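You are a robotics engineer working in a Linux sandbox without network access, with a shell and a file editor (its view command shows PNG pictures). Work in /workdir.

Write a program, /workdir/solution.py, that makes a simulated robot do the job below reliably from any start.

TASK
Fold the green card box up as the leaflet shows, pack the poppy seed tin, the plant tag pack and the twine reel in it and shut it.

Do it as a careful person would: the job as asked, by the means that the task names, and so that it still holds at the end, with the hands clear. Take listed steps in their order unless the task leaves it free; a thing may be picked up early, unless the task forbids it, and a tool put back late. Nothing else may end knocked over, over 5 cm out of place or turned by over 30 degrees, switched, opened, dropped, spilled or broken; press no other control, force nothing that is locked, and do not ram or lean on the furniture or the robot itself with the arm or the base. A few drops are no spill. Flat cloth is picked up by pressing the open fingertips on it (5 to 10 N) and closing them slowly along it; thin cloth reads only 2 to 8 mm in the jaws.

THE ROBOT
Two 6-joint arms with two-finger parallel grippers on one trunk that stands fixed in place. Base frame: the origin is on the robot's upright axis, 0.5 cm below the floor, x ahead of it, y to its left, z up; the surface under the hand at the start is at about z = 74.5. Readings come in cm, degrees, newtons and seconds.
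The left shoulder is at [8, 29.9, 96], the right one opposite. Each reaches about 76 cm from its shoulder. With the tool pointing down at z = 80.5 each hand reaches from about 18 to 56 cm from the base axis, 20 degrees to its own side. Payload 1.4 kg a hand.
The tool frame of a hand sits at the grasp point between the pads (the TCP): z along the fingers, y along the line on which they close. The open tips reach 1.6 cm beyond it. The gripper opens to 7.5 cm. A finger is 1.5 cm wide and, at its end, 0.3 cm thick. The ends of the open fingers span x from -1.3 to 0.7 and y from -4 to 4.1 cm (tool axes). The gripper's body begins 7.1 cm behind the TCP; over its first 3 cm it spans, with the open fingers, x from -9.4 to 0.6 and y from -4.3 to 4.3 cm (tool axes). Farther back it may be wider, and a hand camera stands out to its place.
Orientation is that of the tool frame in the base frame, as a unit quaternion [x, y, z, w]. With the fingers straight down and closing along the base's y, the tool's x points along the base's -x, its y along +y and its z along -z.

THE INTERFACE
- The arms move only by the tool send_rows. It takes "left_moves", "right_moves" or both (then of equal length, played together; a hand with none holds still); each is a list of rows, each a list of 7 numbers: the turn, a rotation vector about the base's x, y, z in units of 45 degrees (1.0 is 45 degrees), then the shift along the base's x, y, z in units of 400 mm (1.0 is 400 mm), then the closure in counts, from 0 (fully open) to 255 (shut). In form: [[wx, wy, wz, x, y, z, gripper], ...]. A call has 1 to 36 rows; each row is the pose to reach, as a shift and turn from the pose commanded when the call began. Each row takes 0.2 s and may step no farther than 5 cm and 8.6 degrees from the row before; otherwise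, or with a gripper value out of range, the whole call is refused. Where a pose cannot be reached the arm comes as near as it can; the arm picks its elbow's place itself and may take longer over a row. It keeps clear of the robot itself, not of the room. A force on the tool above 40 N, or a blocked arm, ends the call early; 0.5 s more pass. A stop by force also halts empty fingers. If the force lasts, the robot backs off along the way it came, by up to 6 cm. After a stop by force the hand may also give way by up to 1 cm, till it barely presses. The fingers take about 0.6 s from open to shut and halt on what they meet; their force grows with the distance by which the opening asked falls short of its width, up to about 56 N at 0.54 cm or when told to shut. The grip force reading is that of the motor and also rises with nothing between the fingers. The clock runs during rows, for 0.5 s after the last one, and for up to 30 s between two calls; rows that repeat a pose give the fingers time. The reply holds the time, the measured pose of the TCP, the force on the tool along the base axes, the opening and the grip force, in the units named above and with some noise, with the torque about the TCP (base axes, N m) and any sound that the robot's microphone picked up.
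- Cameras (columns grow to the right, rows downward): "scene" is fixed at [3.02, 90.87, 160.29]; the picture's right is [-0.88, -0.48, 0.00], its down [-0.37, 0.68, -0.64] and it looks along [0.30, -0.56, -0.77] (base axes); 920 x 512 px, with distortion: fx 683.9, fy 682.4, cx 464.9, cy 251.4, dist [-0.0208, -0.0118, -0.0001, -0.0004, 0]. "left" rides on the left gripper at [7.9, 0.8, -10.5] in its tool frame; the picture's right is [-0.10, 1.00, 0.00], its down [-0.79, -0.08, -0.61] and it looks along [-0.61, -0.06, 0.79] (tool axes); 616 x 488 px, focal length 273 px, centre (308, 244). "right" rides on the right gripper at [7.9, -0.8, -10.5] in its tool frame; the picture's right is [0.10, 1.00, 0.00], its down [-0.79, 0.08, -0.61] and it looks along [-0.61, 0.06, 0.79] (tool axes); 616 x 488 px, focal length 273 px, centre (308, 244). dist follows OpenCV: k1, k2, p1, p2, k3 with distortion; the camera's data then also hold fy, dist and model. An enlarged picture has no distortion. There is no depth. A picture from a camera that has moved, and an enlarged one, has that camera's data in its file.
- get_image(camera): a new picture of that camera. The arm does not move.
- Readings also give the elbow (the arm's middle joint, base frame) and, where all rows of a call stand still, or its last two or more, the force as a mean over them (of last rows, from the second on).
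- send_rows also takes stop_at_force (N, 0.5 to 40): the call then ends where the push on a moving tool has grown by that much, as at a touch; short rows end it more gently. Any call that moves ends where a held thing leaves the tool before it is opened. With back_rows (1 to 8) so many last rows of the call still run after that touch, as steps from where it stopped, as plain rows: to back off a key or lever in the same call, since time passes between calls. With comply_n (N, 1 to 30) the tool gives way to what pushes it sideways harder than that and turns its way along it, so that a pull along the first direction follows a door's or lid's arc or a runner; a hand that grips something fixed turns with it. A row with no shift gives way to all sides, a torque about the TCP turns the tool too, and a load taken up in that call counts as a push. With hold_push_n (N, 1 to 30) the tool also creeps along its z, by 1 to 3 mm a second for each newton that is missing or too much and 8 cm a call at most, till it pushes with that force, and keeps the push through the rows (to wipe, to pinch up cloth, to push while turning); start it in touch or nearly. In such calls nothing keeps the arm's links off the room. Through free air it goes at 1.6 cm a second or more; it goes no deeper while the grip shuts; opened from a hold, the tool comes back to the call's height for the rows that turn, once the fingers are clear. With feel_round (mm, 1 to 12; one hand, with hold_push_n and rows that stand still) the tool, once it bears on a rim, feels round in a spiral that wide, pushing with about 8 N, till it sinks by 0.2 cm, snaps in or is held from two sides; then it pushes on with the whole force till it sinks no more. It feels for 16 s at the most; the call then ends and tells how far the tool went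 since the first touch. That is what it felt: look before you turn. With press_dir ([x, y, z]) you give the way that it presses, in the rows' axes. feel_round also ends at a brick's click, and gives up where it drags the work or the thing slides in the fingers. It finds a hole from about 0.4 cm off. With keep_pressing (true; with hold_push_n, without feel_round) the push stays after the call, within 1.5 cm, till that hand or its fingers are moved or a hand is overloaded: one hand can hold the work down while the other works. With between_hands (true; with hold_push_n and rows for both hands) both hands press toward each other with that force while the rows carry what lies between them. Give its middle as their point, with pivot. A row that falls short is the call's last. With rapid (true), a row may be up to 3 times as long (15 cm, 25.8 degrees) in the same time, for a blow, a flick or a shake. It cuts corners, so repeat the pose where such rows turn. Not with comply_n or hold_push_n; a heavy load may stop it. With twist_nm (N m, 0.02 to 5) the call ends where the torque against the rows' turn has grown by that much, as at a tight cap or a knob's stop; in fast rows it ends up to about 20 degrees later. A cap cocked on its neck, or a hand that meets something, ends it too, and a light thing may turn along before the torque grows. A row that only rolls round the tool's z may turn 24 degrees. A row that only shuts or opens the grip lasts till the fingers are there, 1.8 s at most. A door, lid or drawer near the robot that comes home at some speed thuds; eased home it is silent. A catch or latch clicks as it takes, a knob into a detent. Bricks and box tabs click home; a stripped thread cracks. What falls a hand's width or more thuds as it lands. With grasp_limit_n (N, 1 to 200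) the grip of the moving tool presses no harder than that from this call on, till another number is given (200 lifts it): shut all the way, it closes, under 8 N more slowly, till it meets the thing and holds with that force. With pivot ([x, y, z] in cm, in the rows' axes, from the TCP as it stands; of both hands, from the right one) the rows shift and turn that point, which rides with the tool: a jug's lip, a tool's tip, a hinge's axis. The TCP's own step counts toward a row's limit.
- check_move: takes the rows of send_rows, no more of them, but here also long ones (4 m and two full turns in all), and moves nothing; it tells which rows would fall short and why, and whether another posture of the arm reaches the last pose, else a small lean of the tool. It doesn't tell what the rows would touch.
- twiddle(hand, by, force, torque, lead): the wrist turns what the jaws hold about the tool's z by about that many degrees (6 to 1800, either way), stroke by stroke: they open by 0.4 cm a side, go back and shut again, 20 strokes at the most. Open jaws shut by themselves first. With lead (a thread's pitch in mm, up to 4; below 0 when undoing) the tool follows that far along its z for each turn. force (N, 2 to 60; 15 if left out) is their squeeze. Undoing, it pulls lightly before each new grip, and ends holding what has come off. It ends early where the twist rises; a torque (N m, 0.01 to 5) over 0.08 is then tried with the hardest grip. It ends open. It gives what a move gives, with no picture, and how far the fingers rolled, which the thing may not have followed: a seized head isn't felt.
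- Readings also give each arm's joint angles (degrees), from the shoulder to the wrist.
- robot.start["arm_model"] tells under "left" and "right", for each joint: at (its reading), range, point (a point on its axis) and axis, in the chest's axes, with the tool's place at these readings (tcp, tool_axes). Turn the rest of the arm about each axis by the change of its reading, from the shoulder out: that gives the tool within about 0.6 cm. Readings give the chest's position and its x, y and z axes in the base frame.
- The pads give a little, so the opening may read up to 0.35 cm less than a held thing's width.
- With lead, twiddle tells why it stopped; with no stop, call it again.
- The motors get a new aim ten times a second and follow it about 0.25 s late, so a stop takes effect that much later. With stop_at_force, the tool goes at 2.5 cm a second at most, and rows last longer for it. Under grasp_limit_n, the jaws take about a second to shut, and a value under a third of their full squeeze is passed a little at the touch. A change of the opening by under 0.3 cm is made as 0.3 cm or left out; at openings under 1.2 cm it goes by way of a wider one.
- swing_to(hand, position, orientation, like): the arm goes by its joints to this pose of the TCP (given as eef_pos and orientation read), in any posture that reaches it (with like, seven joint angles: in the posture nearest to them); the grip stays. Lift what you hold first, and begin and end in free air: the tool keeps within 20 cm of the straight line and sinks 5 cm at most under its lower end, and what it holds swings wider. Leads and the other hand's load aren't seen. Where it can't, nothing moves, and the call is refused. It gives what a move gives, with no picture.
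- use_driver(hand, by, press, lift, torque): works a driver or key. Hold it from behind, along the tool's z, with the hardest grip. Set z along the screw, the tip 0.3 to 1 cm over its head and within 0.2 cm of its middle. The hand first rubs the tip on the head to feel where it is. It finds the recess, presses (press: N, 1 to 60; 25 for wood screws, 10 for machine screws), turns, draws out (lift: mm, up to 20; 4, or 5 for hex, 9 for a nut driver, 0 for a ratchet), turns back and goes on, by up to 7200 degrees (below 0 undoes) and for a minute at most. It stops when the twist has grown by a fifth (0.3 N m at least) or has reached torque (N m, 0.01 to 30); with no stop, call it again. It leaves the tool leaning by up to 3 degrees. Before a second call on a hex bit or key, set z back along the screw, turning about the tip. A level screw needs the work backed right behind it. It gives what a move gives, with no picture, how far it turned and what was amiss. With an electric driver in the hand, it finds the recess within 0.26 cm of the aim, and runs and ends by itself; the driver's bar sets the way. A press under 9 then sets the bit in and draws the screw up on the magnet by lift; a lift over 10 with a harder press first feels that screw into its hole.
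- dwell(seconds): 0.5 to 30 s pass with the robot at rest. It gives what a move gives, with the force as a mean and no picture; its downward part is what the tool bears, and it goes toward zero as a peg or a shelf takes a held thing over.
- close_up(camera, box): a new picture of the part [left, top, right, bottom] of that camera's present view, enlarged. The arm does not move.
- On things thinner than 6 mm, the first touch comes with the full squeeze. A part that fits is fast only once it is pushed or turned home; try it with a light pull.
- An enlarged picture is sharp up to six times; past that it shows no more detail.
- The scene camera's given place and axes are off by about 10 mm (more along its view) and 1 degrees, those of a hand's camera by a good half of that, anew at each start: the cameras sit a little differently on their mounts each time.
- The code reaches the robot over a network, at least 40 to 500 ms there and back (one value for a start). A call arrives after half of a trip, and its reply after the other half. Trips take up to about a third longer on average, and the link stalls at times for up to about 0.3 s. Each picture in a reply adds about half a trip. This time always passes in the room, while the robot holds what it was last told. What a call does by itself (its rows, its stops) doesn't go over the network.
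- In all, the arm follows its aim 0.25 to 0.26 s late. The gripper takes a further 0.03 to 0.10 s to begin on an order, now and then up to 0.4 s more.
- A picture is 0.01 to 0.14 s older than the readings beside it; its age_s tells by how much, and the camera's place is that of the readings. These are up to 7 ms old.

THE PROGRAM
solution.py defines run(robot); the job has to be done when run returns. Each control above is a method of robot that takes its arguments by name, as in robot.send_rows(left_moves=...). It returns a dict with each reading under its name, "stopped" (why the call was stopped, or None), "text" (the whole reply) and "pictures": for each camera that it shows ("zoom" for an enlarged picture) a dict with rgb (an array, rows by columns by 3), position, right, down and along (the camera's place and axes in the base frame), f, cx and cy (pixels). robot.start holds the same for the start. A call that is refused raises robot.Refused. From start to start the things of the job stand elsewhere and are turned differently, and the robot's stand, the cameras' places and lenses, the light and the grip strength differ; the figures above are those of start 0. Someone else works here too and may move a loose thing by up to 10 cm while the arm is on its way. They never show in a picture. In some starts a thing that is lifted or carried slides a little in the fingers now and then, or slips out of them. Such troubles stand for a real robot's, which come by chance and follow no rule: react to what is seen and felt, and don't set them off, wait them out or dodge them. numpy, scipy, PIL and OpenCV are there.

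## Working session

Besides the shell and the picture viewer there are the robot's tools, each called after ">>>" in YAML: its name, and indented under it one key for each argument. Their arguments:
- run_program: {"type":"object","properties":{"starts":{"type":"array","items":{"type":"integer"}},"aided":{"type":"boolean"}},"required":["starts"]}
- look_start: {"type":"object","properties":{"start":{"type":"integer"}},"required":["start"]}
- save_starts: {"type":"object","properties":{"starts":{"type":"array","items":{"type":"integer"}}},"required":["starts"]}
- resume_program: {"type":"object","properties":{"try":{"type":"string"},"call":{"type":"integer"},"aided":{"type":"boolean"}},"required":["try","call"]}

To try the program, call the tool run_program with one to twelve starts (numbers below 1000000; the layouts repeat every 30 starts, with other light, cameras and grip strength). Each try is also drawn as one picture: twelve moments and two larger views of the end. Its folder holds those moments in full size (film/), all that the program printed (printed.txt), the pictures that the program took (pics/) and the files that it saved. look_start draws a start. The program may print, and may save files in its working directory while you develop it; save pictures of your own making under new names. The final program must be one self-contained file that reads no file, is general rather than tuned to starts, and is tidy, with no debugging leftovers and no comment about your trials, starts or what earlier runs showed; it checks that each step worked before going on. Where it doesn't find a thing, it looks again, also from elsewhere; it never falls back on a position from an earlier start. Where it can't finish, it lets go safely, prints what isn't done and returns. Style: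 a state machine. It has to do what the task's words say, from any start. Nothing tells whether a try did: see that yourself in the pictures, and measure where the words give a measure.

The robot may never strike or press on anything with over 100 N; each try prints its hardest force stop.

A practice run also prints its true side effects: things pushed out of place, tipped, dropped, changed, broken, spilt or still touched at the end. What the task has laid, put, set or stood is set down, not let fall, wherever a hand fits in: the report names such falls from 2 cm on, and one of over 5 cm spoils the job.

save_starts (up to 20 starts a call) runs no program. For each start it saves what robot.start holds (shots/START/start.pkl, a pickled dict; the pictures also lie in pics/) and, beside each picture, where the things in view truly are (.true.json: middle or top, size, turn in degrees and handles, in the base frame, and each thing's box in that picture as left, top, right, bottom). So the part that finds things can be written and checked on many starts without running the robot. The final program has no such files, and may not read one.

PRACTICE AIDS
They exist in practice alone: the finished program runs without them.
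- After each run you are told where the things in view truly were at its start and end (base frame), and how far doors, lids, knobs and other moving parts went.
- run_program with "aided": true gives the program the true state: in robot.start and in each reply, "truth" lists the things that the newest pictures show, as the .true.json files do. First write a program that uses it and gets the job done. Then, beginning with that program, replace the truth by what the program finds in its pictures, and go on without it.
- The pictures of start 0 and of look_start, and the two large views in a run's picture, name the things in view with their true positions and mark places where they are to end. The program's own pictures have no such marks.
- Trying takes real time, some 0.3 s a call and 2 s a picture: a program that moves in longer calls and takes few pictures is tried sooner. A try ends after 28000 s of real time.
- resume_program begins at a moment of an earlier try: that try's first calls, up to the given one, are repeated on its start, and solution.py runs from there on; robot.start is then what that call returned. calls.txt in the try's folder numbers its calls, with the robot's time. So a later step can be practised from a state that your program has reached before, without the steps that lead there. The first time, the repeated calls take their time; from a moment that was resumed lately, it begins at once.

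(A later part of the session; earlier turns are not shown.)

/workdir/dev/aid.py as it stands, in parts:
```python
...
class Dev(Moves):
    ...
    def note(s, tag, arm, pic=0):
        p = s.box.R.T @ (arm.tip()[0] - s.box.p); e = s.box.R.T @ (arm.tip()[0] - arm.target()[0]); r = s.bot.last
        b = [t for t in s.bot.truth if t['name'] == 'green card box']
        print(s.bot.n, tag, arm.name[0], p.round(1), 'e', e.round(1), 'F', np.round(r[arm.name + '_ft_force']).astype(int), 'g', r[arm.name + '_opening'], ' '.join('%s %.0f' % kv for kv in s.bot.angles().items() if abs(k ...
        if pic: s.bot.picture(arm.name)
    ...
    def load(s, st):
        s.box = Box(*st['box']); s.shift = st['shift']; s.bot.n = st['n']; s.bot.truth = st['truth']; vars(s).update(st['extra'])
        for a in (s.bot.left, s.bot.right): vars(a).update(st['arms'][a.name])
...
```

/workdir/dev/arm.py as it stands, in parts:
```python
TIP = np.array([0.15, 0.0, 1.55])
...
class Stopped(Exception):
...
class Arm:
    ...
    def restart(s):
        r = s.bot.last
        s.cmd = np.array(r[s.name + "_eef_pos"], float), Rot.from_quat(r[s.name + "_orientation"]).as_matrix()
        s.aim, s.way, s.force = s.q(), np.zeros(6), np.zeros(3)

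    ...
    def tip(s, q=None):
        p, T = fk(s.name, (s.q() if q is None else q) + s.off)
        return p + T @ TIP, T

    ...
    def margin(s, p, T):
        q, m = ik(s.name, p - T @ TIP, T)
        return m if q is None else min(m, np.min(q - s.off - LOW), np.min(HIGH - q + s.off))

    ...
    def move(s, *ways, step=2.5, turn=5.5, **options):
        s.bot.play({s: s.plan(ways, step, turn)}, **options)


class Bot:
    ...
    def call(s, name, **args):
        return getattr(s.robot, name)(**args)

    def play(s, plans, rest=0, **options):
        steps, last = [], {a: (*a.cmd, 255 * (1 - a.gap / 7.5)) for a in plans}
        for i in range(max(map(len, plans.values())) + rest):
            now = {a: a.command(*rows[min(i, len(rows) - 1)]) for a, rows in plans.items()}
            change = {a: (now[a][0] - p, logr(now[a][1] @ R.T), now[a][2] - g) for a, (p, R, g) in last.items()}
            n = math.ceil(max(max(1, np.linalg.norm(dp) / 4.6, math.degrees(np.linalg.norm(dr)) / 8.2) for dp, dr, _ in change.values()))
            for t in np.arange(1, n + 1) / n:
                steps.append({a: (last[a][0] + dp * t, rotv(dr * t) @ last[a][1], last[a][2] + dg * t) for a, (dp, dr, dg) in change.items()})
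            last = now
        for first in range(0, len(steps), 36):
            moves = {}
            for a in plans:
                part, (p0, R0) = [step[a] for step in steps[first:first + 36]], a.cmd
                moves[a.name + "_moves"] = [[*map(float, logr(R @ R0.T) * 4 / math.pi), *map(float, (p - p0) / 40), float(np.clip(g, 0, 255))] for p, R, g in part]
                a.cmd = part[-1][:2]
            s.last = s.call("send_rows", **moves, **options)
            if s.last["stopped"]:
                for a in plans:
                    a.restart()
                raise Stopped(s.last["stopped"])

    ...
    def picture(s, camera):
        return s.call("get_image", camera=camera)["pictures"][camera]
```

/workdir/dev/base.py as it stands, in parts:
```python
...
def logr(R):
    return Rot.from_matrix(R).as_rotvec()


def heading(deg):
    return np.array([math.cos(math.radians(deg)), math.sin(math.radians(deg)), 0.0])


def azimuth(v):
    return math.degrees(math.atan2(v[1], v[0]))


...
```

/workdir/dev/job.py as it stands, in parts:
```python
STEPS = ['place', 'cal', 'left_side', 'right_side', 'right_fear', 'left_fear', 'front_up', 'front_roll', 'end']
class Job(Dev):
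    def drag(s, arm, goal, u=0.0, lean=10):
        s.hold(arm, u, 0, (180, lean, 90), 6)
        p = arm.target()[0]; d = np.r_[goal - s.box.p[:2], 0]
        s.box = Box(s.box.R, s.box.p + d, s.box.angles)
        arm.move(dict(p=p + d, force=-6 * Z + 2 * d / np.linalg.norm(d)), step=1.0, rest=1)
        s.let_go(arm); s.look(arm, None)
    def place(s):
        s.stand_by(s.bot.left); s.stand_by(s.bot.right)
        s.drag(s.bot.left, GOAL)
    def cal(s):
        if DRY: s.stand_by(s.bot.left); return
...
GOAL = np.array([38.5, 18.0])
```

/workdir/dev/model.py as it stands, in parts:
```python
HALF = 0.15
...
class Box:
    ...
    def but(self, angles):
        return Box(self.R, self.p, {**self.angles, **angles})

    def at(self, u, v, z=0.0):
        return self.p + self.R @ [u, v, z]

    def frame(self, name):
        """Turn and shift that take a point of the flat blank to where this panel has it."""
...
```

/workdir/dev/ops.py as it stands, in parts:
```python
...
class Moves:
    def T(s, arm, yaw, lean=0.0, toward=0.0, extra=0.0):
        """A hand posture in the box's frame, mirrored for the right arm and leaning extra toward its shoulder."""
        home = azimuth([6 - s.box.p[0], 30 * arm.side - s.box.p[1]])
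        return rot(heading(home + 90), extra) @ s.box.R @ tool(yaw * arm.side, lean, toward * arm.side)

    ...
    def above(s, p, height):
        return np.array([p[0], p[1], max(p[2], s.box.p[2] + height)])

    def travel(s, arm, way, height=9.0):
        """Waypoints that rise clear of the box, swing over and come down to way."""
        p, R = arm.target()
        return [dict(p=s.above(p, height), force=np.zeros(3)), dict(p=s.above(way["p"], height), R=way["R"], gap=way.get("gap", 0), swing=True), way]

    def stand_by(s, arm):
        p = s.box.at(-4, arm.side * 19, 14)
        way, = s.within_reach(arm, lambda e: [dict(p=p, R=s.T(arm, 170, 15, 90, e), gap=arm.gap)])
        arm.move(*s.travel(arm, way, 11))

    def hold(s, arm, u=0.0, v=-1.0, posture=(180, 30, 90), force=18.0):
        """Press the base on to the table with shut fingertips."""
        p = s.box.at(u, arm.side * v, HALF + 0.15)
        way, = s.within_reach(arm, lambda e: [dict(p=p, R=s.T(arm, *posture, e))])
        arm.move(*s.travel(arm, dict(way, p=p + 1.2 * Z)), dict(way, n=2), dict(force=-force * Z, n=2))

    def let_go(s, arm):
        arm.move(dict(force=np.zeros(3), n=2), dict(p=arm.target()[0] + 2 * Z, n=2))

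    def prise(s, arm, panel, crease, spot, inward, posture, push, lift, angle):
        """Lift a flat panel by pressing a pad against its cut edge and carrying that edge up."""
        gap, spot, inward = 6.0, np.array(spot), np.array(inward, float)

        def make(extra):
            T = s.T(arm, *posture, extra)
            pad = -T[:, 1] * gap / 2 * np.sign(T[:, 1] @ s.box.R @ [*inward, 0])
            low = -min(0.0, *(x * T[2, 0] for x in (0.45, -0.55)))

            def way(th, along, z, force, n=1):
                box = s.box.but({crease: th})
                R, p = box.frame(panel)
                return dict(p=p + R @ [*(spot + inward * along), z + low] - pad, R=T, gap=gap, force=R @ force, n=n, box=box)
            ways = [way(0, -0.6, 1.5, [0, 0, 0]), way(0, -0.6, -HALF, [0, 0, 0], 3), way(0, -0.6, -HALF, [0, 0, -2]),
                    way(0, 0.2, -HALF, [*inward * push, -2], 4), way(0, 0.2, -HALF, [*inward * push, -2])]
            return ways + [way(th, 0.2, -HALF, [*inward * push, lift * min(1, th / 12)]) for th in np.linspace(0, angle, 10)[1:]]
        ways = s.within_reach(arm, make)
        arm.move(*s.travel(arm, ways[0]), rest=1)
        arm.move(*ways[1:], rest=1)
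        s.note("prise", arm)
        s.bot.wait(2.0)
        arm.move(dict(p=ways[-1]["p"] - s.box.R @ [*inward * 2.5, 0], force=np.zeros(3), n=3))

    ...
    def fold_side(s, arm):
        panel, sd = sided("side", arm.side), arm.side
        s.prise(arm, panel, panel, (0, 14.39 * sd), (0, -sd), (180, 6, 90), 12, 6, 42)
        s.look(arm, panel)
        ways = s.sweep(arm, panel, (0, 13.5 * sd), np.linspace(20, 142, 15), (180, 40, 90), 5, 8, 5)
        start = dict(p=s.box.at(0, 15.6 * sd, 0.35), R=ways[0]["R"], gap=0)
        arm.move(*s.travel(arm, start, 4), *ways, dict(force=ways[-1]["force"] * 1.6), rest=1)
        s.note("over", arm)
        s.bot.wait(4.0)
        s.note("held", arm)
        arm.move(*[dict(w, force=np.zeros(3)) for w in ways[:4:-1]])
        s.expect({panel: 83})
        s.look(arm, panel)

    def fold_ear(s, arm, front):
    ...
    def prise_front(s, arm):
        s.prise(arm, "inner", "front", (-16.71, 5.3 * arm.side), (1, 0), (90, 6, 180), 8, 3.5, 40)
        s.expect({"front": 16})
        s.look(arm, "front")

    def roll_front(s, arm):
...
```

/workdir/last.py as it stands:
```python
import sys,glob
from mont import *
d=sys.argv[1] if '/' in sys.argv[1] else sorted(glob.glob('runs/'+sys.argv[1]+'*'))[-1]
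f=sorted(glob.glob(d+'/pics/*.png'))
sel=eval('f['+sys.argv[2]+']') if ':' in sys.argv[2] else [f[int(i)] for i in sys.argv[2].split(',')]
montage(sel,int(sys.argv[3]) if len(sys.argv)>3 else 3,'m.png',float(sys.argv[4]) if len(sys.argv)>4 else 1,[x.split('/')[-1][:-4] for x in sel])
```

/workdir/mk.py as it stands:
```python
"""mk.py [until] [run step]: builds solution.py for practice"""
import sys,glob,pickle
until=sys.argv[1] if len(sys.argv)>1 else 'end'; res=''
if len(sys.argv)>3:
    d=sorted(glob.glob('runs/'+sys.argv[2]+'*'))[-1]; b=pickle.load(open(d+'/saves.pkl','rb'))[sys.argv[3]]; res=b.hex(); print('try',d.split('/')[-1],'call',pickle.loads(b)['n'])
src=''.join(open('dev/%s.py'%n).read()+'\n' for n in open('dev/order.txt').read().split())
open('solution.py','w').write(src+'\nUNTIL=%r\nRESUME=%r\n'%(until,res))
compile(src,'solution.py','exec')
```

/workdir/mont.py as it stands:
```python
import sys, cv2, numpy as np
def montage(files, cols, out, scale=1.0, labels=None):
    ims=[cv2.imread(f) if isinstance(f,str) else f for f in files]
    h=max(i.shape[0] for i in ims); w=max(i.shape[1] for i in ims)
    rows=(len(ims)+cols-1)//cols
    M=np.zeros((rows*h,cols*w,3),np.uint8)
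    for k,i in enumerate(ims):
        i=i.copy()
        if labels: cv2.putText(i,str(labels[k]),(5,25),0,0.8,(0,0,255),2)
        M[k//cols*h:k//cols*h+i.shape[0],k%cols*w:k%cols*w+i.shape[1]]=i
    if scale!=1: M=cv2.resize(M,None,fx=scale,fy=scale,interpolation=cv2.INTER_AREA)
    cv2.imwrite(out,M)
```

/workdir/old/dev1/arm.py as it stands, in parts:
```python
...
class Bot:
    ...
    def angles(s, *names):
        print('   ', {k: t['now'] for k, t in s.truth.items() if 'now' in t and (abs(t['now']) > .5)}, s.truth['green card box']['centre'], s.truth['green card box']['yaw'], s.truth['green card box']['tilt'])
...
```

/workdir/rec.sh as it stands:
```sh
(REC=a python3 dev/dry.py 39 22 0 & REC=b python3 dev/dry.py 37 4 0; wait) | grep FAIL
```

>>> run_program:
  starts: [17]
  aided: true

```text
start 17: the program crashed; ended at 44 s after 23 calls; force stops 0; side effects: none; picture: runs/016_start17/film.png
truly, at the start (base frame, cm): green card box middle [41.9, 22.7, 74.2], turned -90.0 degrees; poppy seed tin middle [33.4, -6.0, 75.4], turned -84.0 degrees; green card box inside top [42.1, 22.7, 74.3], turned -90.0 degrees; plant tag pack middle [41.6, -5.2, 75.3], turned -80.0 degrees; twine reel middle [49.8, -4.4, 75.5], turned -84.0 degrees; moisture meter middle [28.8, -59.5, 91.0], turned 96.0 degrees; seedling tray middle [56.1, -61.1, 93.2], turned 96.0 degrees; green card box inner wall middle [27.6, 22.7, 74.2], turned to 0.0 degrees (shut 90.0, open 0.0); green card box wall top middle [30.2, 22.7, 74.2], turned to -0.0 degrees (shut 90.0, open 0.0); green card box front wall middle [32.9, 22.7, 74.2], turned to -0.0 degrees (shut 90.0, open 0.0); green card box right front ear middle [32.7, 10.7, 74.2], turned to -0.0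 degrees (shut 90.0, open 0.0); green card box right side middle [42.0, 10.7, 74.2], turned to 0.0 degrees (shut 90.0, open 0.0); green card box left front ear middle [32.6, 34.7, 74.2], turned to -0.0 degrees (shut 90.0, open 0.0); green card box left side middle [41.9, 34.8, 74.2], turned to 0.0 degrees (shut 90.0, open 0.0); green card box back wall middle [50.9, 22.8, 74.2], turned to -0.0 degrees (shut 90.0, open 0.0); green card box right back ear middle [50.9, 10.8, 74.2], turned to 0.0 degrees (shut 90.0, open 0.0)
truly, at the end (base frame, cm): green card box middle [39.6, 19.8, 74.2], turned -87.0 degrees; poppy seed tin middle [33.4, -6.0, 75.4], turned -84.0 degrees; green card box inside top [39.8, 19.8, 74.3], turned -87.0 degrees; plant tag pack middle [41.6, -5.2, 75.3], turned -80.0 degrees; twine reel middle [49.8, -4.4, 75.5], turned -84.0 degrees; goods tray middle [41.6, -5.2, 74.6], turned -84.0 degrees; green card box right side middle [40.2, 7.8, 74.2], turned to 0.0 degrees (shut 90.0, open 0.0); green card box left side middle [39.0, 31.8, 74.2], turned to 0.0 degrees (shut 90.0, open 0.0); green card box right front ear middle [30.9, 7.4, 74.2], turned to 0.0 degrees (shut 90.0, open 0.0); green card box left front ear middle [29.8, 31.4, 74.2], turned to 0.0 degrees (shut 90.0, open 0.0); green card box right back ear middle [49.1, 8.2, 74.2], turned to 0.0 degrees (shut 90.0, open 0.0); green card box left back ear middle [48.0, 32.2, 74.2], turned to 0.0 degrees (shut 90.0, open 0.0); green card box front wall middle [30.6, 19.4, 74.2], turned to 0.0 degrees (shut 90.0, open 0.0); green card box wall top middle [27.9, 19.3, 74.2], turned to 0.0 degrees (shut 90.0, open 0.0); green card box inner wall middle [25.3, 19.2, 74.2], turned to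 -0.0 degrees (shut 90.0, open 0.0); green card box back wall middle [48.6, 20.2, 74.2], turned to -0.0 degrees (shut 90.0, open 0.0)
truly, parts that move: green card box inner wall turns from 90 (shut) to 0 (open) degrees: 0 at the start, 0 to 0 on the way, -0 at the end; green card box wall top turns from 90 (shut) to 0 (open) degrees: -0 at the start, -0 to -0 on the way, 0 at the end; green card box front wall turns from 90 (shut) to 0 (open) degrees: -0 at the start, -0 to -0 on the way, 0 at the end; green card box right front ear turns from 90 (shut) to 0 (open) degrees: -0 at the start, -0 to -0 on the way, 0 at the end; green card box right side turns from 90 (shut) to 0 (open) degrees: 0 at the start, 0 to 0 on the way, 0 at the end; green card box left front ear turns from 90 (shut) to 0 (open) degrees: -0 at the start, -0 to -0 on the way, 0 at the end; green card box left side turns from 90 (shut) to 0 (open) degrees: 0 at the start, 0 to 0 on the way, 0 at the end; green card box back wall turns from 90 (shut) to 0 (open) degrees: -0 at the start, -0 to -0 on the way, -0 at the end
== place 0 t 0.0
5 look l [0.2 0.3 2.3] e [ 0.2  0.3 -0. ] F [ 0  0 -2] g 0.0  ([39.6, 19.8], -87.0, 0)
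== cal 5 t 14.1
cal chi2 47 80 box err [-0.13  0.42 -0.01] 0.78 [-0.5 -0.1 -0.2  1.1  0.3 -2.7  0.2 -1.1  0.4  0.2 -0.5  0.3  0.6 -0.   0.2 -0.2  0.2 -0.2  0.7 -0.6 -0.2 -0.4 -0.2 -0.4]
== left_side 23 t 44.4
Traceback (most recent call last):
  File "solution.py", line 605, in run
    getattr(s, name)()
    ~~~~~~~~~~~~~~~~^^
  File "solution.py", line 624, in left_side
    s.hold(s.bot.right); s.fold_side(s.bot.left)
    ~~~~~~^^^^^^^^^^^^^
  File "solution.py", line 410, in hold
    arm.move(*s.travel(arm, dict(way, p=p + 1.2 * Z)), dict(way, n=2), dict(force=-force * Z, n=2))
    ~~~~~~~~^^^^^^^^^^^^^^^^^^^^^^^^^^^^^^^^^^^^^^^^^^^^^^^^^^^^^^^^^^^^^^^^^^^^^^^^^^^^^^^^^^^^^^^
  File "solution.py", line 323, in move
    s.bot.play({s: s.plan(ways, step, turn)}, **options)
                   ~~~~~~^^^^^^^^^^^^^^^^^^
  File "solution.py", line 301, in plan
    rv, q1 = logr(R1 @ R.T), s.solve(p1, R1)
                             ~~~~~~~^^^^^^^^
  File "solution.py", line 292, in solve
    raise Unreachable(f"the {s.name} hand cannot reach {np.round(p)}")
<run_path>.Unreachable: the right hand cannot reach [39. 21. 83.]
```

```bash
cd /workdir && python3 - <<'EOF'
s=open('dev/ops.py').read()
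s=s.replace('''        return [dict(p=s.above(p, height), force=np.zeros(3)), dict(p=s.above(way["p"], height), R=way["R"], gap=way.get("gap", 0), swing=True), way]
''','''        return [dict(p=s.over(arm, p, R, height), force=np.zeros(3)),
                dict(p=s.over(arm, way["p"], way["R"], height), R=way["R"], gap=way.get("gap", 0), swing=True), way]

    def over(s, arm, p, R, height):
        """The place above p, drawn in toward the shoulder as far as reach asks."""
        inward = heading(azimuth([6 - p[0], 30 * arm.side - p[1]]))
        places = [s.above(p, height) + inward * d for d in np.arange(0, 8, 0.5)]
        return next((q for q in places if arm.margin(q, R) > 4), places[0])
''')
open('dev/ops.py','w').write(s)
s=open('dev/job.py').read()
s=s.replace("""step=1.0, rest=1)
""","""step=1.0, rest=1); s.note('drag', arm)
""")
s=s.replace("        s.drag(s.bot.left, GOAL)\n","        for i in range(2):\n            if np.linalg.norm(s.box.p[:2] - GOAL) > 1: s.drag(s.bot.left, GOAL)\n")
open('dev/job.py','w').write(s)
EOF
python3 mk.py end 016 left_side && python3 dev/dry.py 39.6 20.2 3.8 right_side
```

```text
try 016_start17 call 23
right_side ikl 22.2 -far -3.6 ikr 7.3 r.finger/side- 0.0
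right_fear ikr 37.0 r.finger/fear- 0.1
left_fear ikr 11.2 ikl 18.2 -far 1.5 r.body/side- 0.7 r.body/bear- 1.0 l.finger/fear+ 0.1
front_up ikl 21.9 r.body/side- 0.7 r.body/bear- 1.0 -far 20.4 l.finger/front 0.5 l.finger/top 0.5 l.finger/inner 0.1
front_roll ikl 12.7 r.body/side- 0.7 r.body/bear- 1.0 -far 5.3 l.finger/inner 0.1 r.cam/inner 0.6 l.finger/fear+ 0.0 l.finger/front 0.2 l.finger/top 0.2
time 154
```

>>> resume_program:
  try: "016_start17"
  call: 23
  aided: true

```text
start 17: the program ran to its end; ended at 179 s after 55 calls; force stops 0; side effects: swap box is still touched; picture: runs/017_start17/film.png
truly, at the start (base frame, cm): green card box middle [41.9, 22.7, 74.2], turned -90.0 degrees; poppy seed tin middle [33.4, -6.0, 75.4], turned -84.0 degrees; green card box inside top [42.1, 22.7, 74.3], turned -90.0 degrees; plant tag pack middle [41.6, -5.2, 75.3], turned -80.0 degrees; twine reel middle [49.8, -4.4, 75.5], turned -84.0 degrees; moisture meter middle [28.8, -59.5, 91.0], turned 96.0 degrees; seedling tray middle [56.1, -61.1, 93.2], turned 96.0 degrees; green card box inner wall middle [27.6, 22.7, 74.2], turned to 0.0 degrees (shut 90.0, open 0.0); green card box wall top middle [30.2, 22.7, 74.2], turned to -0.0 degrees (shut 90.0, open 0.0); green card box front wall middle [32.9, 22.7, 74.2], turned to -0.0 degrees (shut 90.0, open 0.0); green card box right front ear middle [32.7, 10.7, 74.2], turned to -0.0 degrees (shut 90.0, open 0.0); green card box right side middle [42.0, 10.7, 74.2], turned to 0.0 degrees (shut 90.0, open 0.0); green card box left front ear middle [32.6, 34.7, 74.2], turned to -0.0 degrees (shut 90.0, open 0.0); green card box left side middle [41.9, 34.8, 74.2], turned to 0.0 degrees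 (shut 90.0, open 0.0); green card box back wall middle [50.9, 22.8, 74.2], turned to -0.0 degrees (shut 90.0, open 0.0); green card box right back ear middle [50.9, 10.8, 74.2], turned to 0.0 degrees (shut 90.0, open 0.0)
truly, at the end (base frame, cm): green card box middle [40.0, 20.6, 74.2], turned -88.0 degrees; poppy seed tin middle [33.4, -6.0, 75.4], turned -84.0 degrees; green card box inside top [40.2, 20.6, 74.3], turned -88.0 degrees; plant tag pack middle [41.6, -5.2, 75.3], turned -80.0 degrees; twine reel middle [49.8, -4.4, 75.5], turned -84.0 degrees; green card box back wall middle [49.0, 20.9, 74.2], turned to 0.0 degrees (shut 90.0, open 0.0); green card box right side middle [40.4, 8.6, 74.5], turned to 8.1 degrees (shut 90.0, open 0.0); green card box right back ear middle [49.4, 8.9, 74.5], turned to 0.0 degrees (shut 90.0, open 0.0); green card box front wall middle [31.0, 20.3, 74.2], turned to -0.0 degrees (shut 90.0, open 0.0); green card box right front ear middle [31.2, 8.3, 74.5], turned to -0.5 degrees (shut 90.0, open 0.0); green card box wall top middle [28.3, 20.2, 74.2], turned to 7.0 degrees (shut 90.0, open 0.0); green card box lid middle [57.5, 21.2, 74.2], turned to -0.0 degrees (shut 90.0, open 0.0); green card box left side middle [39.6, 32.6, 74.2], turned to 1.1 degrees (shut 90.0, open 0.0); green card box left front ear middle [30.4, 32.2, 74.2], turned to -0.1 degrees (shut 90.0, open 0.0); green card box right lid wing middle [58.2, 10.2, 74.2], turned to 0.0 degrees (shut 90.0, open 0.0); green card box left back ear middle [48.6, 32.9, 74.2], turned to 0.0 degrees (shut 90.0, open 0.0)
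truly, parts that move: green card box inner wall turns from 90 (shut) to 0 (open) degrees: 0 at the start, -3 to 0 on the way, -1.4 at the end; green card box wall top turns from 90 (shut) to 0 (open) degrees: -0 at the start, -0 to 8.1 on the way, 7 at the end; green card box front wall turns from 90 (shut) to 0 (open) degrees: -0 at the start, -0 to 0.1 on the way, -0 at the end; green card box right front ear turns from 90 (shut) to 0 (open) degrees: -0 at the start, -0.5 to -0 on the way, -0.5 at the end; green card box right side turns from 90 (shut) to 0 (open) degrees: 0 at the start, 0 to 26.9 on the way, 8.1 at the end; green card box left front ear turns from 90 (shut) to 0 (open) degrees: -0 at the start, -0.1 to -0 on the way, -0.1 at the end; green card box left side turns from 90 (shut) to 0 (open) degrees: 0 at the start, 0 to 1.2 on the way, 1.1 at the end; green card box back wall turns from 90 (shut) to 0 (open) degrees: -0 at the start, -0 to -0 on the way, 0 at the end
0.6], -87.0, 0)
41 held r [-0.7 -6.3  0.5] e [-0.7  0.4 -2. ] F [-2 -3  1] g 0.0 side- 11 side+ 1 ([39.7, 20.6], -87.0, 0)
42 look r [ -0.3 -12.1   2.6] e [-0.3 -0.3 -0.7] F [ 5  3 -1] g 0.0 side- 11 side+ 1 ([39.7, 20.6], -87.0, 0)
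== right_fear 42 t 107.2
43 over r [ -3.  -12.3   2.9] e [ 0.5 -0.4 -0.3] F [-4 -4  1] g 0.0 side- 8 side+ 1 ([39.7, 20.6], -87.0, 0)
44 held r [ -3.  -12.3   2.9] e [ 0.5 -0.4 -0.3] F [-4 -4  1] g 0.0 side- 8 side+ 1 ([39.7, 20.6], -87.0, 0)
45 look r [ -9.8 -12.2   2.8] e [-0.4 -0.5 -0.6] F [ 2  4 -2] g 0.0 side+ 1 side- 8 ([39.7, 20.6], -87.0, 0)
== left_fear 45 t 120.4
50 over l [-2.9 12.5  2.7] e [ 0.6  0.1 -0.1] F [-2  0  1] g 0.0 side- 8 ([39.7, 20.6], -87.0, 0)
51 held l [-2.9 12.5  2.7] e [ 0.6  0.1 -0.1] F [-3  0  0] g 0.0 side- 8 ([39.7, 20.6], -87.0, 0)
52 look l [-9.8 12.4  3. ] e [-0.5  0.1 -0. ] F [3 0 0] g 0.0 side- 8 ([39.7, 20.6], -87.0, 0)
== front_up 52 t 143.7
54 prise l [-4.7  2.9  9. ] e [ 6.6 -2.4  2.4] F [ 0  0 -1] g 6.01 side- 8 top 8 inner -2 side+ 1 ([40.0, 20.5], -88.0, 0)
56 look l [-13.6   5.8   6.6] e [0.3 0.5 0.1] F [ 2  0 -1] g 6.01 side- 8 inner -2 top 8 side+ 1 ([40.0, 20.5], -88.0, 0)
== front_roll 56 t 154.8
57 up l [-17.5   6.2   6.3] e [-9.9 -0.1 -2.4] F [ 0 -1 -1] g 0.0 side- 8 inner -2 top 8 side+ 1 ([40.0, 20.5], -88.0, 0)
59 roll 120 l [-14.5   5.8   6.3] e [-8.  -0.5 -2.1] F [-3  0  1] g 2.57 side- 8 inner -2 top 8 side+ 1 ([40.0, 20.5], -88.0, 0)
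61 roll 150 l [-15.9   6.    4. ] e [-10.2  -0.3  -3.1] F [0 1 1] g 4.13 inner -2 side- 8 top 8 side+ 1 ([40.0, 20.5], -88.0, 0)
63 roll 180 l [-18.5   6.5   2.4] e [-13.1   0.2  -3. ] F [0 1 1] g 4.72 inner -2 side- 8 top 8 side+ 1 ([40.0, 20.6], -88.0, 0)
65 roll 210 l [-16.4   5.9   0.9] e [-11.3  -0.4  -2.6] F [-1  0  0] g 3.82 inner -2 top 8 side- 8 side+ 1 ([40.0, 20.6], -88.0, 0)
67 roll 240 l [-15.9   5.7   0.2] e [-10.4  -0.6  -1.9] F [0 0 6] g 2.61 inner -3 top 3 side- 8 side+ 1 ([40.0, 20.6], -88.0, 0)
69 roll 270 l [-16.4   5.9   0.3] e [-10.1  -0.4  -1.2] F [ 1 -1  0] g 1.09 inner -2 top 2 side- 8 side+ 1 ([40.0, 20.6], -88.0, 0)
71 squeeze l [-16.7   6.    0.3] e [-10.4  -0.3  -1.1] F [ 1 -1  0] g 0.43 inner -3 top 2 side- 8 side+ 1 ([40.0, 20.6], -88.0, 0)
74 open l [-18.1   6.    0.3] e [-11.8  -0.3  -1.2] F [ 0 -2  6] g 3.51 inner -3 top 2 side- 8 side+ 1 ([40.0, 20.6], -88.0, 0)
75 look l [-18.1   6.    0.3] e [-11.8  -0.3  -1.2] F [ 0 -2  6] g 3.51 inner -3 top 2 side- 8 side+ 1 ([40.0, 20.6], -88.0, 0)
== end 78 t 178.9
```

```bash
cd /workdir && head -18 runs/017_start17/printed.txt | cut -c1-200; python3 - <<'EOF'
import pickle,numpy as np
L=pickle.load(open('runs/017_start17/log.pkl','rb'))
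for e in L:
    if e[0] in (54,57): print(e[3]['text'], e[5]['left']['aim'].round(1))
EOF
```

```text
== left_side 23 t 44.4
26 prise l [-0.7  3.7  3.4] e [-0.7 -6.4  0.2] F [ 0  1 -2] g 6.04 side+ 1 ([39.7, 19.7], -87.0, 0)
28 look l [-0.1 12.5  2.9] e [-0.1 -0.2 -0.3] F [-2  0 -1] g 6.04 side+ 1 ([39.7, 19.7], -87.0, 0)
29 over l [-0.7  5.7  1.4] e [-0.7 -1.1 -1.1] F [0 0 1] g 0.0 side+ 1 ([39.7, 19.7], -87.0, 0)
30 held l [-0.7  5.7  1.3] e [-0.7 -1.1 -1.2] F [0 1 1] g 0.0 side+ 1 ([39.7, 19.7], -87.0, 0)
31 look l [-0.  11.7  3.2] e [-0.  -0.  -0.1] F [-3 -3  1] g 0.0 side+ 1 ([39.7, 19.7], -87.0, 0)
== right_side 31 t 72.6
37 prise r [-0.1 -9.3  2.9] e [-0.1  0.8 -0.5] F [ -3 -16   2] g 6.08 side- 27 side+ 1 ([39.7, 20.6], -87.0, 0)
39 look r [  0.3 -12.2   3.1] e [ 0.3  0.4 -0.3] F [5 4 0] g 6.01 side- 11 side+ 1 ([39.7, 20.6], -87.0, 0)
40 over r [-0.8 -6.3  0.6] e [-0.8  0.4 -1.9] F [-3 -2  2] g 0.0 side- 11 side+ 1 ([39.7, 20.6], -87.0, 0)
41 held r [-0.7 -6.3  0.5] e [-0.7  0.4 -2. ] F [-2 -3  1] g 0.0 side- 11 side+ 1 ([39.7, 20.6], -87.0, 0)
42 look r [ -0.3 -12.1   2.6] e [-0.3 -0.3 -0.7] F [ 5  3 -1] g 0.0 side- 11 side+ 1 ([39.7, 20.6], -87.0, 0)
== right_fear 42 t 107.2
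43 over r [ -3.  -12.3   2.9] e [ 0.5 -0.4 -0.3] F [-4 -4  1] g 0.0 side- 8 side+ 1 ([39.7, 20.6], -87.0, 0)
44 held r [ -3.  -12.3   2.9] e [ 0.5 -0.4 -0.3] F [-4 -4  1] g 0.0 side- 8 side+ 1 ([39.7, 20.6], -87.0, 0)
45 look r [ -9.8 -12.2   2.8] e [-0.4 -0.5 -0.6] F [ 2  4 -2] g 0.0 side+ 1 side- 8 ([39.7, 20.6], -87.0, 0)
== left_fear 45 t 120.4
50 over l [-2.9 12.5  2.7] e [ 0.6  0.1 -0.1] F [-2  0  1] g 0.0 side- 8 ([39.7, 20.6], -87.0, 0)
time_s: 151.1
left_eef_pos: [34.12, 23.1, 84.45]
left_orientation: [0.667, 0.722, 0.098, 0.157]
left_ft_force: [0.5, -0.5, -1.1]
left_moment: [-0.05, 0.07, -0.05]
left_opening: 6.01
left_gripper_force: 0.1
left_joint angles: [24.3, -0.4, 0.0, 140.9, 18.7, 94.8, -62.1]
left_elbow: [7.69, 29.19, 122.39]
right_eef_pos: [42.35, 16.91, 75.23]
right_orientation: [-0.139, 0.94, 0.307, 0.048]
right_ft_force: [-0.1, -2.5, 21.9]
right_moment: [0.13, 0.07, 0.02]
right_opening: 0.0
right_gripper_force: 39.3
right_joint angles: [43.2, 77.0, 0.0, 40.3, 35.9, 64.6, 32.6]
right_elbow: [26.19, -11.0, 101.9]
left joints allow a turn about the tool's z of: [50.0, -190.0]
chest position: [-0.03, -0.01, 96.0]
chest axes: [[1.0, 0.0, 0.0003], [0.0, 1.0, 0.0002], [-0.0003, -0.0002, 1.0]] [ 24.7   0.8 143.4  29.7  92.5 -59.4]
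time_s: 156.0
left_eef_pos: [22.04, 25.82, 81.86]
left_orientation: [0.672, 0.739, -0.012, 0.049]
left_ft_force: [0.4, -1.1, -1.2]
left_moment: [0.01, -0.05, 0.0]
left_opening: 0.0
left_gripper_force: 35.1
left_joint angles: [24.7, -11.7, 0.0, 153.9, 32.8, 87.0, -59.8]
left_elbow: [3.0, 31.42, 121.91]
left hand out of reach, approached as far as the arm can: row 3 (row 3: the arm would meet the robot's body; short by 1.7 cm and 3.0 degrees)
right_eef_pos: [42.35, 16.91, 75.23]
right_orientation: [-0.139, 0.94, 0.307, 0.048]
right_ft_force: [0.1, -2.5, 21.5]
right_moment: [0.15, 0.07, 0.0]
right_opening: 0.0
right_gripper_force: 39.1
right_joint angles: [43.2, 77.0, 0.0, 40.3, 35.9, 64.6, 32.6]
right_elbow: [26.19, -11.0, 101.9]
left joints allow a turn about the tool's z of: [40.0, -60.0]
chest position: [-0.03, -0.02, 96.0]
chest axes: [[1.0, 0.0, 0.0003], [0.0, 1.0, 0.0002], [-0.0003, -0.0002, 1.0]] [ 12.4   6.2 130.   40.5  83.1 -72.4]
```

```bash
cd /workdir && python3 - <<'EOF'
s=open('dev/arm.py').read()
s=s.replace('''            if s.last["stopped"]:
                for a in plans:
                    a.restart()
                raise Stopped(s.last["stopped"])''','''            if s.last["stopped"] or "out of reach" in s.last["text"]:
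                for a in plans:
                    a.restart()
                raise Stopped(s.last["stopped"] or "out of reach")''')
open('dev/arm.py','w').write(s)
EOF
cat > dev/x1.py <<'EOF'
STEPS=['left_side','end']
def left_side(s):
    b=s.bot; arm=b.left; s.hold(b.right); gap=6; T=s.T(arm,180,6,90); pad=-T[:,1]*gap/2*np.sign(T[:,1]@s.box.R@[0,-1,0])
    def way(th,along,z,force,n=1):
        R,p=s.box.but({'side+':th}).frame('side+'); return dict(p=p+R@[0,14.39-along,z]-pad,R=T,gap=gap,force=R@force,n=n)
    def note(tag):
        p=s.box.R.T@(arm.tip()[0]+pad-s.box.p); print(tag,p.round(2),b.last['left_ft_force'],b.angles()['side+'])
    Z_=lambda: b.call('close_up',camera='left',box=[330,180,410,260])
    arm.move(*s.travel(arm,way(0,-.6,1.5,[0,0,0])),rest=1); note('above')
    arm.move(way(0,-.6,-.15,[0,0,0],3),way(0,-.6,-.15,[0,0,-2]),rest=1); note('down2'); Z_()
    arm.move(way(0,-.6,-.15,[0,0,-7],2),rest=1); note('down7'); Z_()
    arm.move(way(0,-.6,-.15,[0,0,-14],2),rest=1); note('down14'); Z_()
    arm.move(way(0,-.6,-.15,[0,0,-5],2),way(0,.2,-.15,[0,-12,-5],4),rest=1); note('push'); Z_()
    for th in (0,4,8,14,20,28):
        arm.move(way(th,.2,-.15,[0,-12,6*min(1,th/12)]),rest=1); note('th %d'%th)
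        if th in (0,8): Z_()
    R=s.box.R; r=b.robot
    for yaw,lean,tow in ((90,0,90),(180,0,90)):
      for z in (0.5,6):
        p0,R0=arm.cmd; T=s.T(arm,yaw,lean,tow); rows=[]
        for x in np.arange(26,13,-1.):
            rows.append([*map(float,logr(T@R0.T)*4/math.pi),*map(float,(np.array([x,25,s.box.p[2]+z])-T@TIP-p0)/40),255])
        print(yaw,z,r.check_move(left_moves=rows)['text'][:420])
Job.left_side=left_side
EOF
echo "base kin model flat tips arm ops cal aid job x1" > dev/order.txt; python3 mk.py end 016 left_side
```

```text
try 016_start17 call 23
```

>>> resume_program:
  try: "016_start17"
  call: 23
  aided: true

```text
start 17: the program ran to its end; ended at 64 s after 22 calls; force stops 0; side effects: swap box is still touched; swap box left side is still touched; picture: runs/018_start17/film.png
truly, at the start (base frame, cm): green card box middle [41.9, 22.7, 74.2], turned -90.0 degrees; poppy seed tin middle [33.4, -6.0, 75.4], turned -84.0 degrees; green card box inside top [42.1, 22.7, 74.3], turned -90.0 degrees; plant tag pack middle [41.6, -5.2, 75.3], turned -80.0 degrees; twine reel middle [49.8, -4.4, 75.5], turned -84.0 degrees; moisture meter middle [28.8, -59.5, 91.0], turned 96.0 degrees; seedling tray middle [56.1, -61.1, 93.2], turned 96.0 degrees; green card box inner wall middle [27.6, 22.7, 74.2], turned to 0.0 degrees (shut 90.0, open 0.0); green card box wall top middle [30.2, 22.7, 74.2], turned to -0.0 degrees (shut 90.0, open 0.0); green card box front wall middle [32.9, 22.7, 74.2], turned to -0.0 degrees (shut 90.0, open 0.0); green card box right front ear middle [32.7, 10.7, 74.2], turned to -0.0 degrees (shut 90.0, open 0.0); green card box right side middle [42.0, 10.7, 74.2], turned to 0.0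 degrees (shut 90.0, open 0.0); green card box left front ear middle [32.6, 34.7, 74.2], turned to -0.0 degrees (shut 90.0, open 0.0); green card box left side middle [41.9, 34.8, 74.2], turned to 0.0 degrees (shut 90.0, open 0.0); green card box back wall middle [50.9, 22.8, 74.2], turned to -0.0 degrees (shut 90.0, open 0.0); green card box right back ear middle [50.9, 10.8, 74.2], turned to 0.0 degrees (shut 90.0, open 0.0)
truly, at the end (base frame, cm): green card box middle [39.6, 19.9, 74.2], turned -87.0 degrees; poppy seed tin middle [33.4, -6.0, 75.4], turned -84.0 degrees; green card box inside top [39.8, 19.9, 74.3], turned -87.0 degrees; plant tag pack middle [41.6, -5.2, 75.3], turned -80.0 degrees; twine reel middle [49.8, -4.4, 75.5], turned -84.0 degrees; green card box left side middle [39.1, 31.7, 75.1], turned to 21.8 degrees (shut 90.0, open 0.0); green card box back wall middle [48.6, 20.3, 74.2], turned to 0.0 degrees (shut 90.0, open 0.0); green card box left back ear middle [48.0, 32.1, 75.0], turned to 0.0 degrees (shut 90.0, open 0.0); green card box front wall middle [30.6, 19.5, 74.2], turned to 0.0 degrees (shut 90.0, open 0.0); green card box left front ear middle [29.9, 31.3, 75.0], turned to 0.0 degrees (shut 90.0, open 0.0); green card box right side middle [40.2, 7.9, 74.2], turned to 0.0 degrees (shut 90.0, open 0.0); green card box wall top middle [27.9, 19.4, 74.2], turned to -0.0 degrees (shut 90.0, open 0.0); green card box right back ear middle [49.1, 8.3, 74.2], turned to 0.0 degrees (shut 90.0, open 0.0); green card box inner wall middle [25.3, 19.3, 74.2], turned to -0.0 degrees (shut 90.0, open 0.0); green card box right front ear middle [30.9, 7.5, 74.2], turned to 0.0 degrees (shut 90.0, open 0.0); green card box lid middle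 [57.1, 20.7, 74.2], turned to -0.0 degrees (shut 90.0, open 0.0)
truly, parts that move: green card box inner wall turns from 90 (shut) to 0 (open) degrees: 0 at the start, 0 to 0 on the way, -0 at the end; green card box wall top turns from 90 (shut) to 0 (open) degrees: -0 at the start, -0 to -0 on the way, -0 at the end; green card box front wall turns from 90 (shut) to 0 (open) degrees: -0 at the start, -0 to -0 on the way, 0 at the end; green card box right front ear turns from 90 (shut) to 0 (open) degrees: -0 at the start, -0 to -0 on the way, 0 at the end; green card box right side turns from 90 (shut) to 0 (open) degrees: 0 at the start, 0 to 0 on the way, 0 at the end; green card box left front ear turns from 90 (shut) to 0 (open) degrees: -0 at the start, -0 to -0 on the way, 0 at the end; green card box left side turns from 90 (shut) to 0 (open) degrees: 0 at the start, 0 to 21.8 on the way, 21.8 at the end; green card box back wall turns from 90 (shut) to 0 (open) degrees: -0 at the start, -0 to -0 on the way, 0 at the end
== left_side 23 t 44.4
above [-0.38 14.92  1.34] [-0.3, 0.2, 0.3] 0.0
down2 [-0.24 14.96 -0.03] [0.2, 0.9, 6.3] 0.0
down7 [-0.23 15.05 -0.1 ] [-1.4, -1.7, 11.3] 0.0
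down14 [-0.31 15.17 -0.27] [-0.3, -1.9, 18.5] 0.0
push [-0.22 14.29 -0.07] [0.0, 12.3, 10.8] 0.0
th 0 [-0.15 13.97  0.03] [-0.6, 11.6, 4.8] 0.0
th 4 [-0.29 13.96  0.12] [0.7, 12.3, -2.5] 0.0
th 8 [-0.35 13.9   0.47] [-0.4, 11.5, -2.7] 3.7
th 14 [-0.21 13.81  1.21] [-0.4, 11.6, -3.2] 13.0
th 20 [-0.23 13.66  1.58] [0.4, 12.5, -2.7] 17.8
th 28 [-0.28 13.54  1.89] [-0.9, 12.6, -1.9] 21.7
90 0.5 left hand would fall short: row 6, 7, 8, 9, 10, 11, 12, 13 (row 6: the arm would meet the robot's body; short by 1.2 cm and 0.0 degrees; no clear posture reaches the last pose from here)
90 6 left hand would fall short: row 6, 7, 8, 9, 10, 11, 12, 13 (row 6: the arm would meet the robot's body; short by 0.5 cm and 0.0 degrees; no clear posture reaches the last pose from here)
180 0.5 left hand would fall short: row 8, 9, 10, 11, 12, 13 (row 8: the arm would meet the robot's body; short by 1.0 cm and 0.0 degrees; no clear posture reaches the last pose from here)
180 6 left hand would fall short: row 7, 8, 9, 10, 11, 12, 13 (row 7: the arm would meet the robot's body; short by 1.3 cm and 0.0 degrees; no clear posture reaches the last pose from here)
== end 41 t 63.7
```

```bash
cd /workdir && python3 last.py 018 -6: 6 0.42
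```

```text
(no output)
```

View /workdir/m.png

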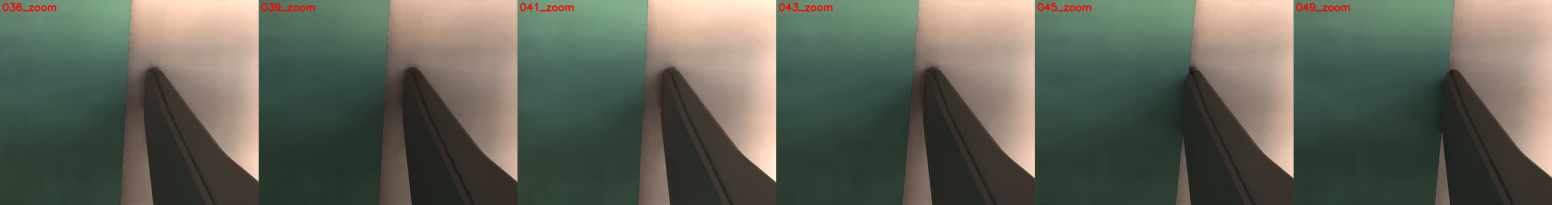

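```bash
cd /workdir && python3 - <<'EOF'
s=open('dev/ops.py').read()
s=s.replace('''            ways = [way(0, -0.6, 1.5, [0, 0, 0]), way(0, -0.6, -HALF, [0, 0, 0], 3), way(0, -0.6, -HALF, [0, 0, -2]),
                    way(0, 0.2, -HALF, [*inward * push, -2], 4), way(0, 0.2, -HALF, [*inward * push, -2])]
            return ways + [way(th, 0.2, -HALF, [*inward * push, lift * min(1, th / 12)]) for th in np.linspace(0, angle, 10)[1:]]''','''            ways = [way(0, -0.55, 1.5, [0, 0, 0]), way(0, -0.55, -HALF, [0, 0, 0], 3), way(0, -0.55, -HALF, [0, 0, -4], 2),
                    way(0, 0.3, -HALF, [*inward * push, -3], 4), way(0, 0.3, -HALF, [*inward * push, 0], 4), way(0, 0.3, -HALF, [*inward * push, 0], 3)]
            return ways + [way(th, 0.3, -HALF, [*inward * push, lift * min(1, th / 12)]) for th in np.linspace(0, angle, 12)[1:]]''')
s=s.replace("gap, spot, inward = 6.0,","gap, spot, inward = 5.0,").replace("(180, 6, 90), 12","(180, 7, 90), 12").replace("(90, 6, 180), 8","(90, 7, 180), 8")
s=s.replace('''        start = dict(p=s.box.at(0, 15.6 * sd, 0.35), R=ways[0]["R"], gap=0)
        arm.move(*s.travel(arm, start, 4), *ways, dict''','''        start = dict(p=s.box.at(0, 15.6 * sd, 0.6), R=ways[0]["R"], gap=0)
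        under = [dict(p=s.box.at(0, 15.4 * sd, 0), force=-Z, n=2), dict(p=s.box.at(0, 13.9 * sd, 0), force=-s.box.R[:, 1] * sd * 3, n=3)]
        ways[0]["force"] = ways[0]["force"] * 0.5
        arm.move(*s.travel(arm, start, 4), *under, *ways, dict''')
open('dev/ops.py','w').write(s)
s=open('dev/job.py').read()
i=s.index("    def left_side")
s=s[:i]+'''    def swap(s, holder, *args):
        worker = s.other(holder)
        s.stand_by(holder); s.let_go(worker); s.stand_by(worker); s.hold(holder, *args)
    def other(s, arm): return s.bot.left if arm is s.bot.right else s.bot.right
    def left_side(s):
        s.swap(s.bot.right, 1.5, 2.5, (170, 32, 96)); s.fold_side(s.bot.left)
    def right_side(s):
        s.hold(s.bot.left, 1.5, 3, (150, 19, 97)); s.fold_side(s.bot.right)
    def left_fear(s):
        s.fold_ear(s.bot.left, True)
    def right_fear(s):
        s.swap(s.bot.left, 2.5, 2.5, (165, 37, 96)); s.fold_ear(s.bot.right, True)
    def front_up(s):
        s.prise_front(s.bot.right)
    def front_roll(s):
        s.roll_front(s.bot.right); s.stand_by(s.bot.right); s.bot.picture('right'); s.bot.picture('scene')
GOAL = np.array([38.5, 18.0])
'''
s=s.replace("'left_side', 'right_side', 'right_fear', 'left_fear',","'right_side', 'left_side', 'left_fear', 'right_fear',").replace("(180, lean, 90), 6)","(180, lean, 90), 4)").replace("force=-6 * Z + 2 *","force=-4 * Z + 3 *")
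open('dev/job.py','w').write(s)
EOF
echo "base kin model flat tips arm ops cal aid job" > dev/order.txt; python3 mk.py; bash rec.sh;  python3 dev/opt.py left right_fear,front_up,front_roll -1 3 -3 7
```

```text
[  1.3   5.  172.1  13.9  30.3] [ 3.1  3.1  4.9 19. ]
[  3.    3.1 156.7  16.7  30. ] [ 4.   4.1  4.6 10.3]
[  2.9   3.  157.7  17.1  34.1] [ 4.   3.9  4.6 12.2]
[  3.    3.7 119.4  23.   37.5] [3.8 3.8 5.2 9.2]
```

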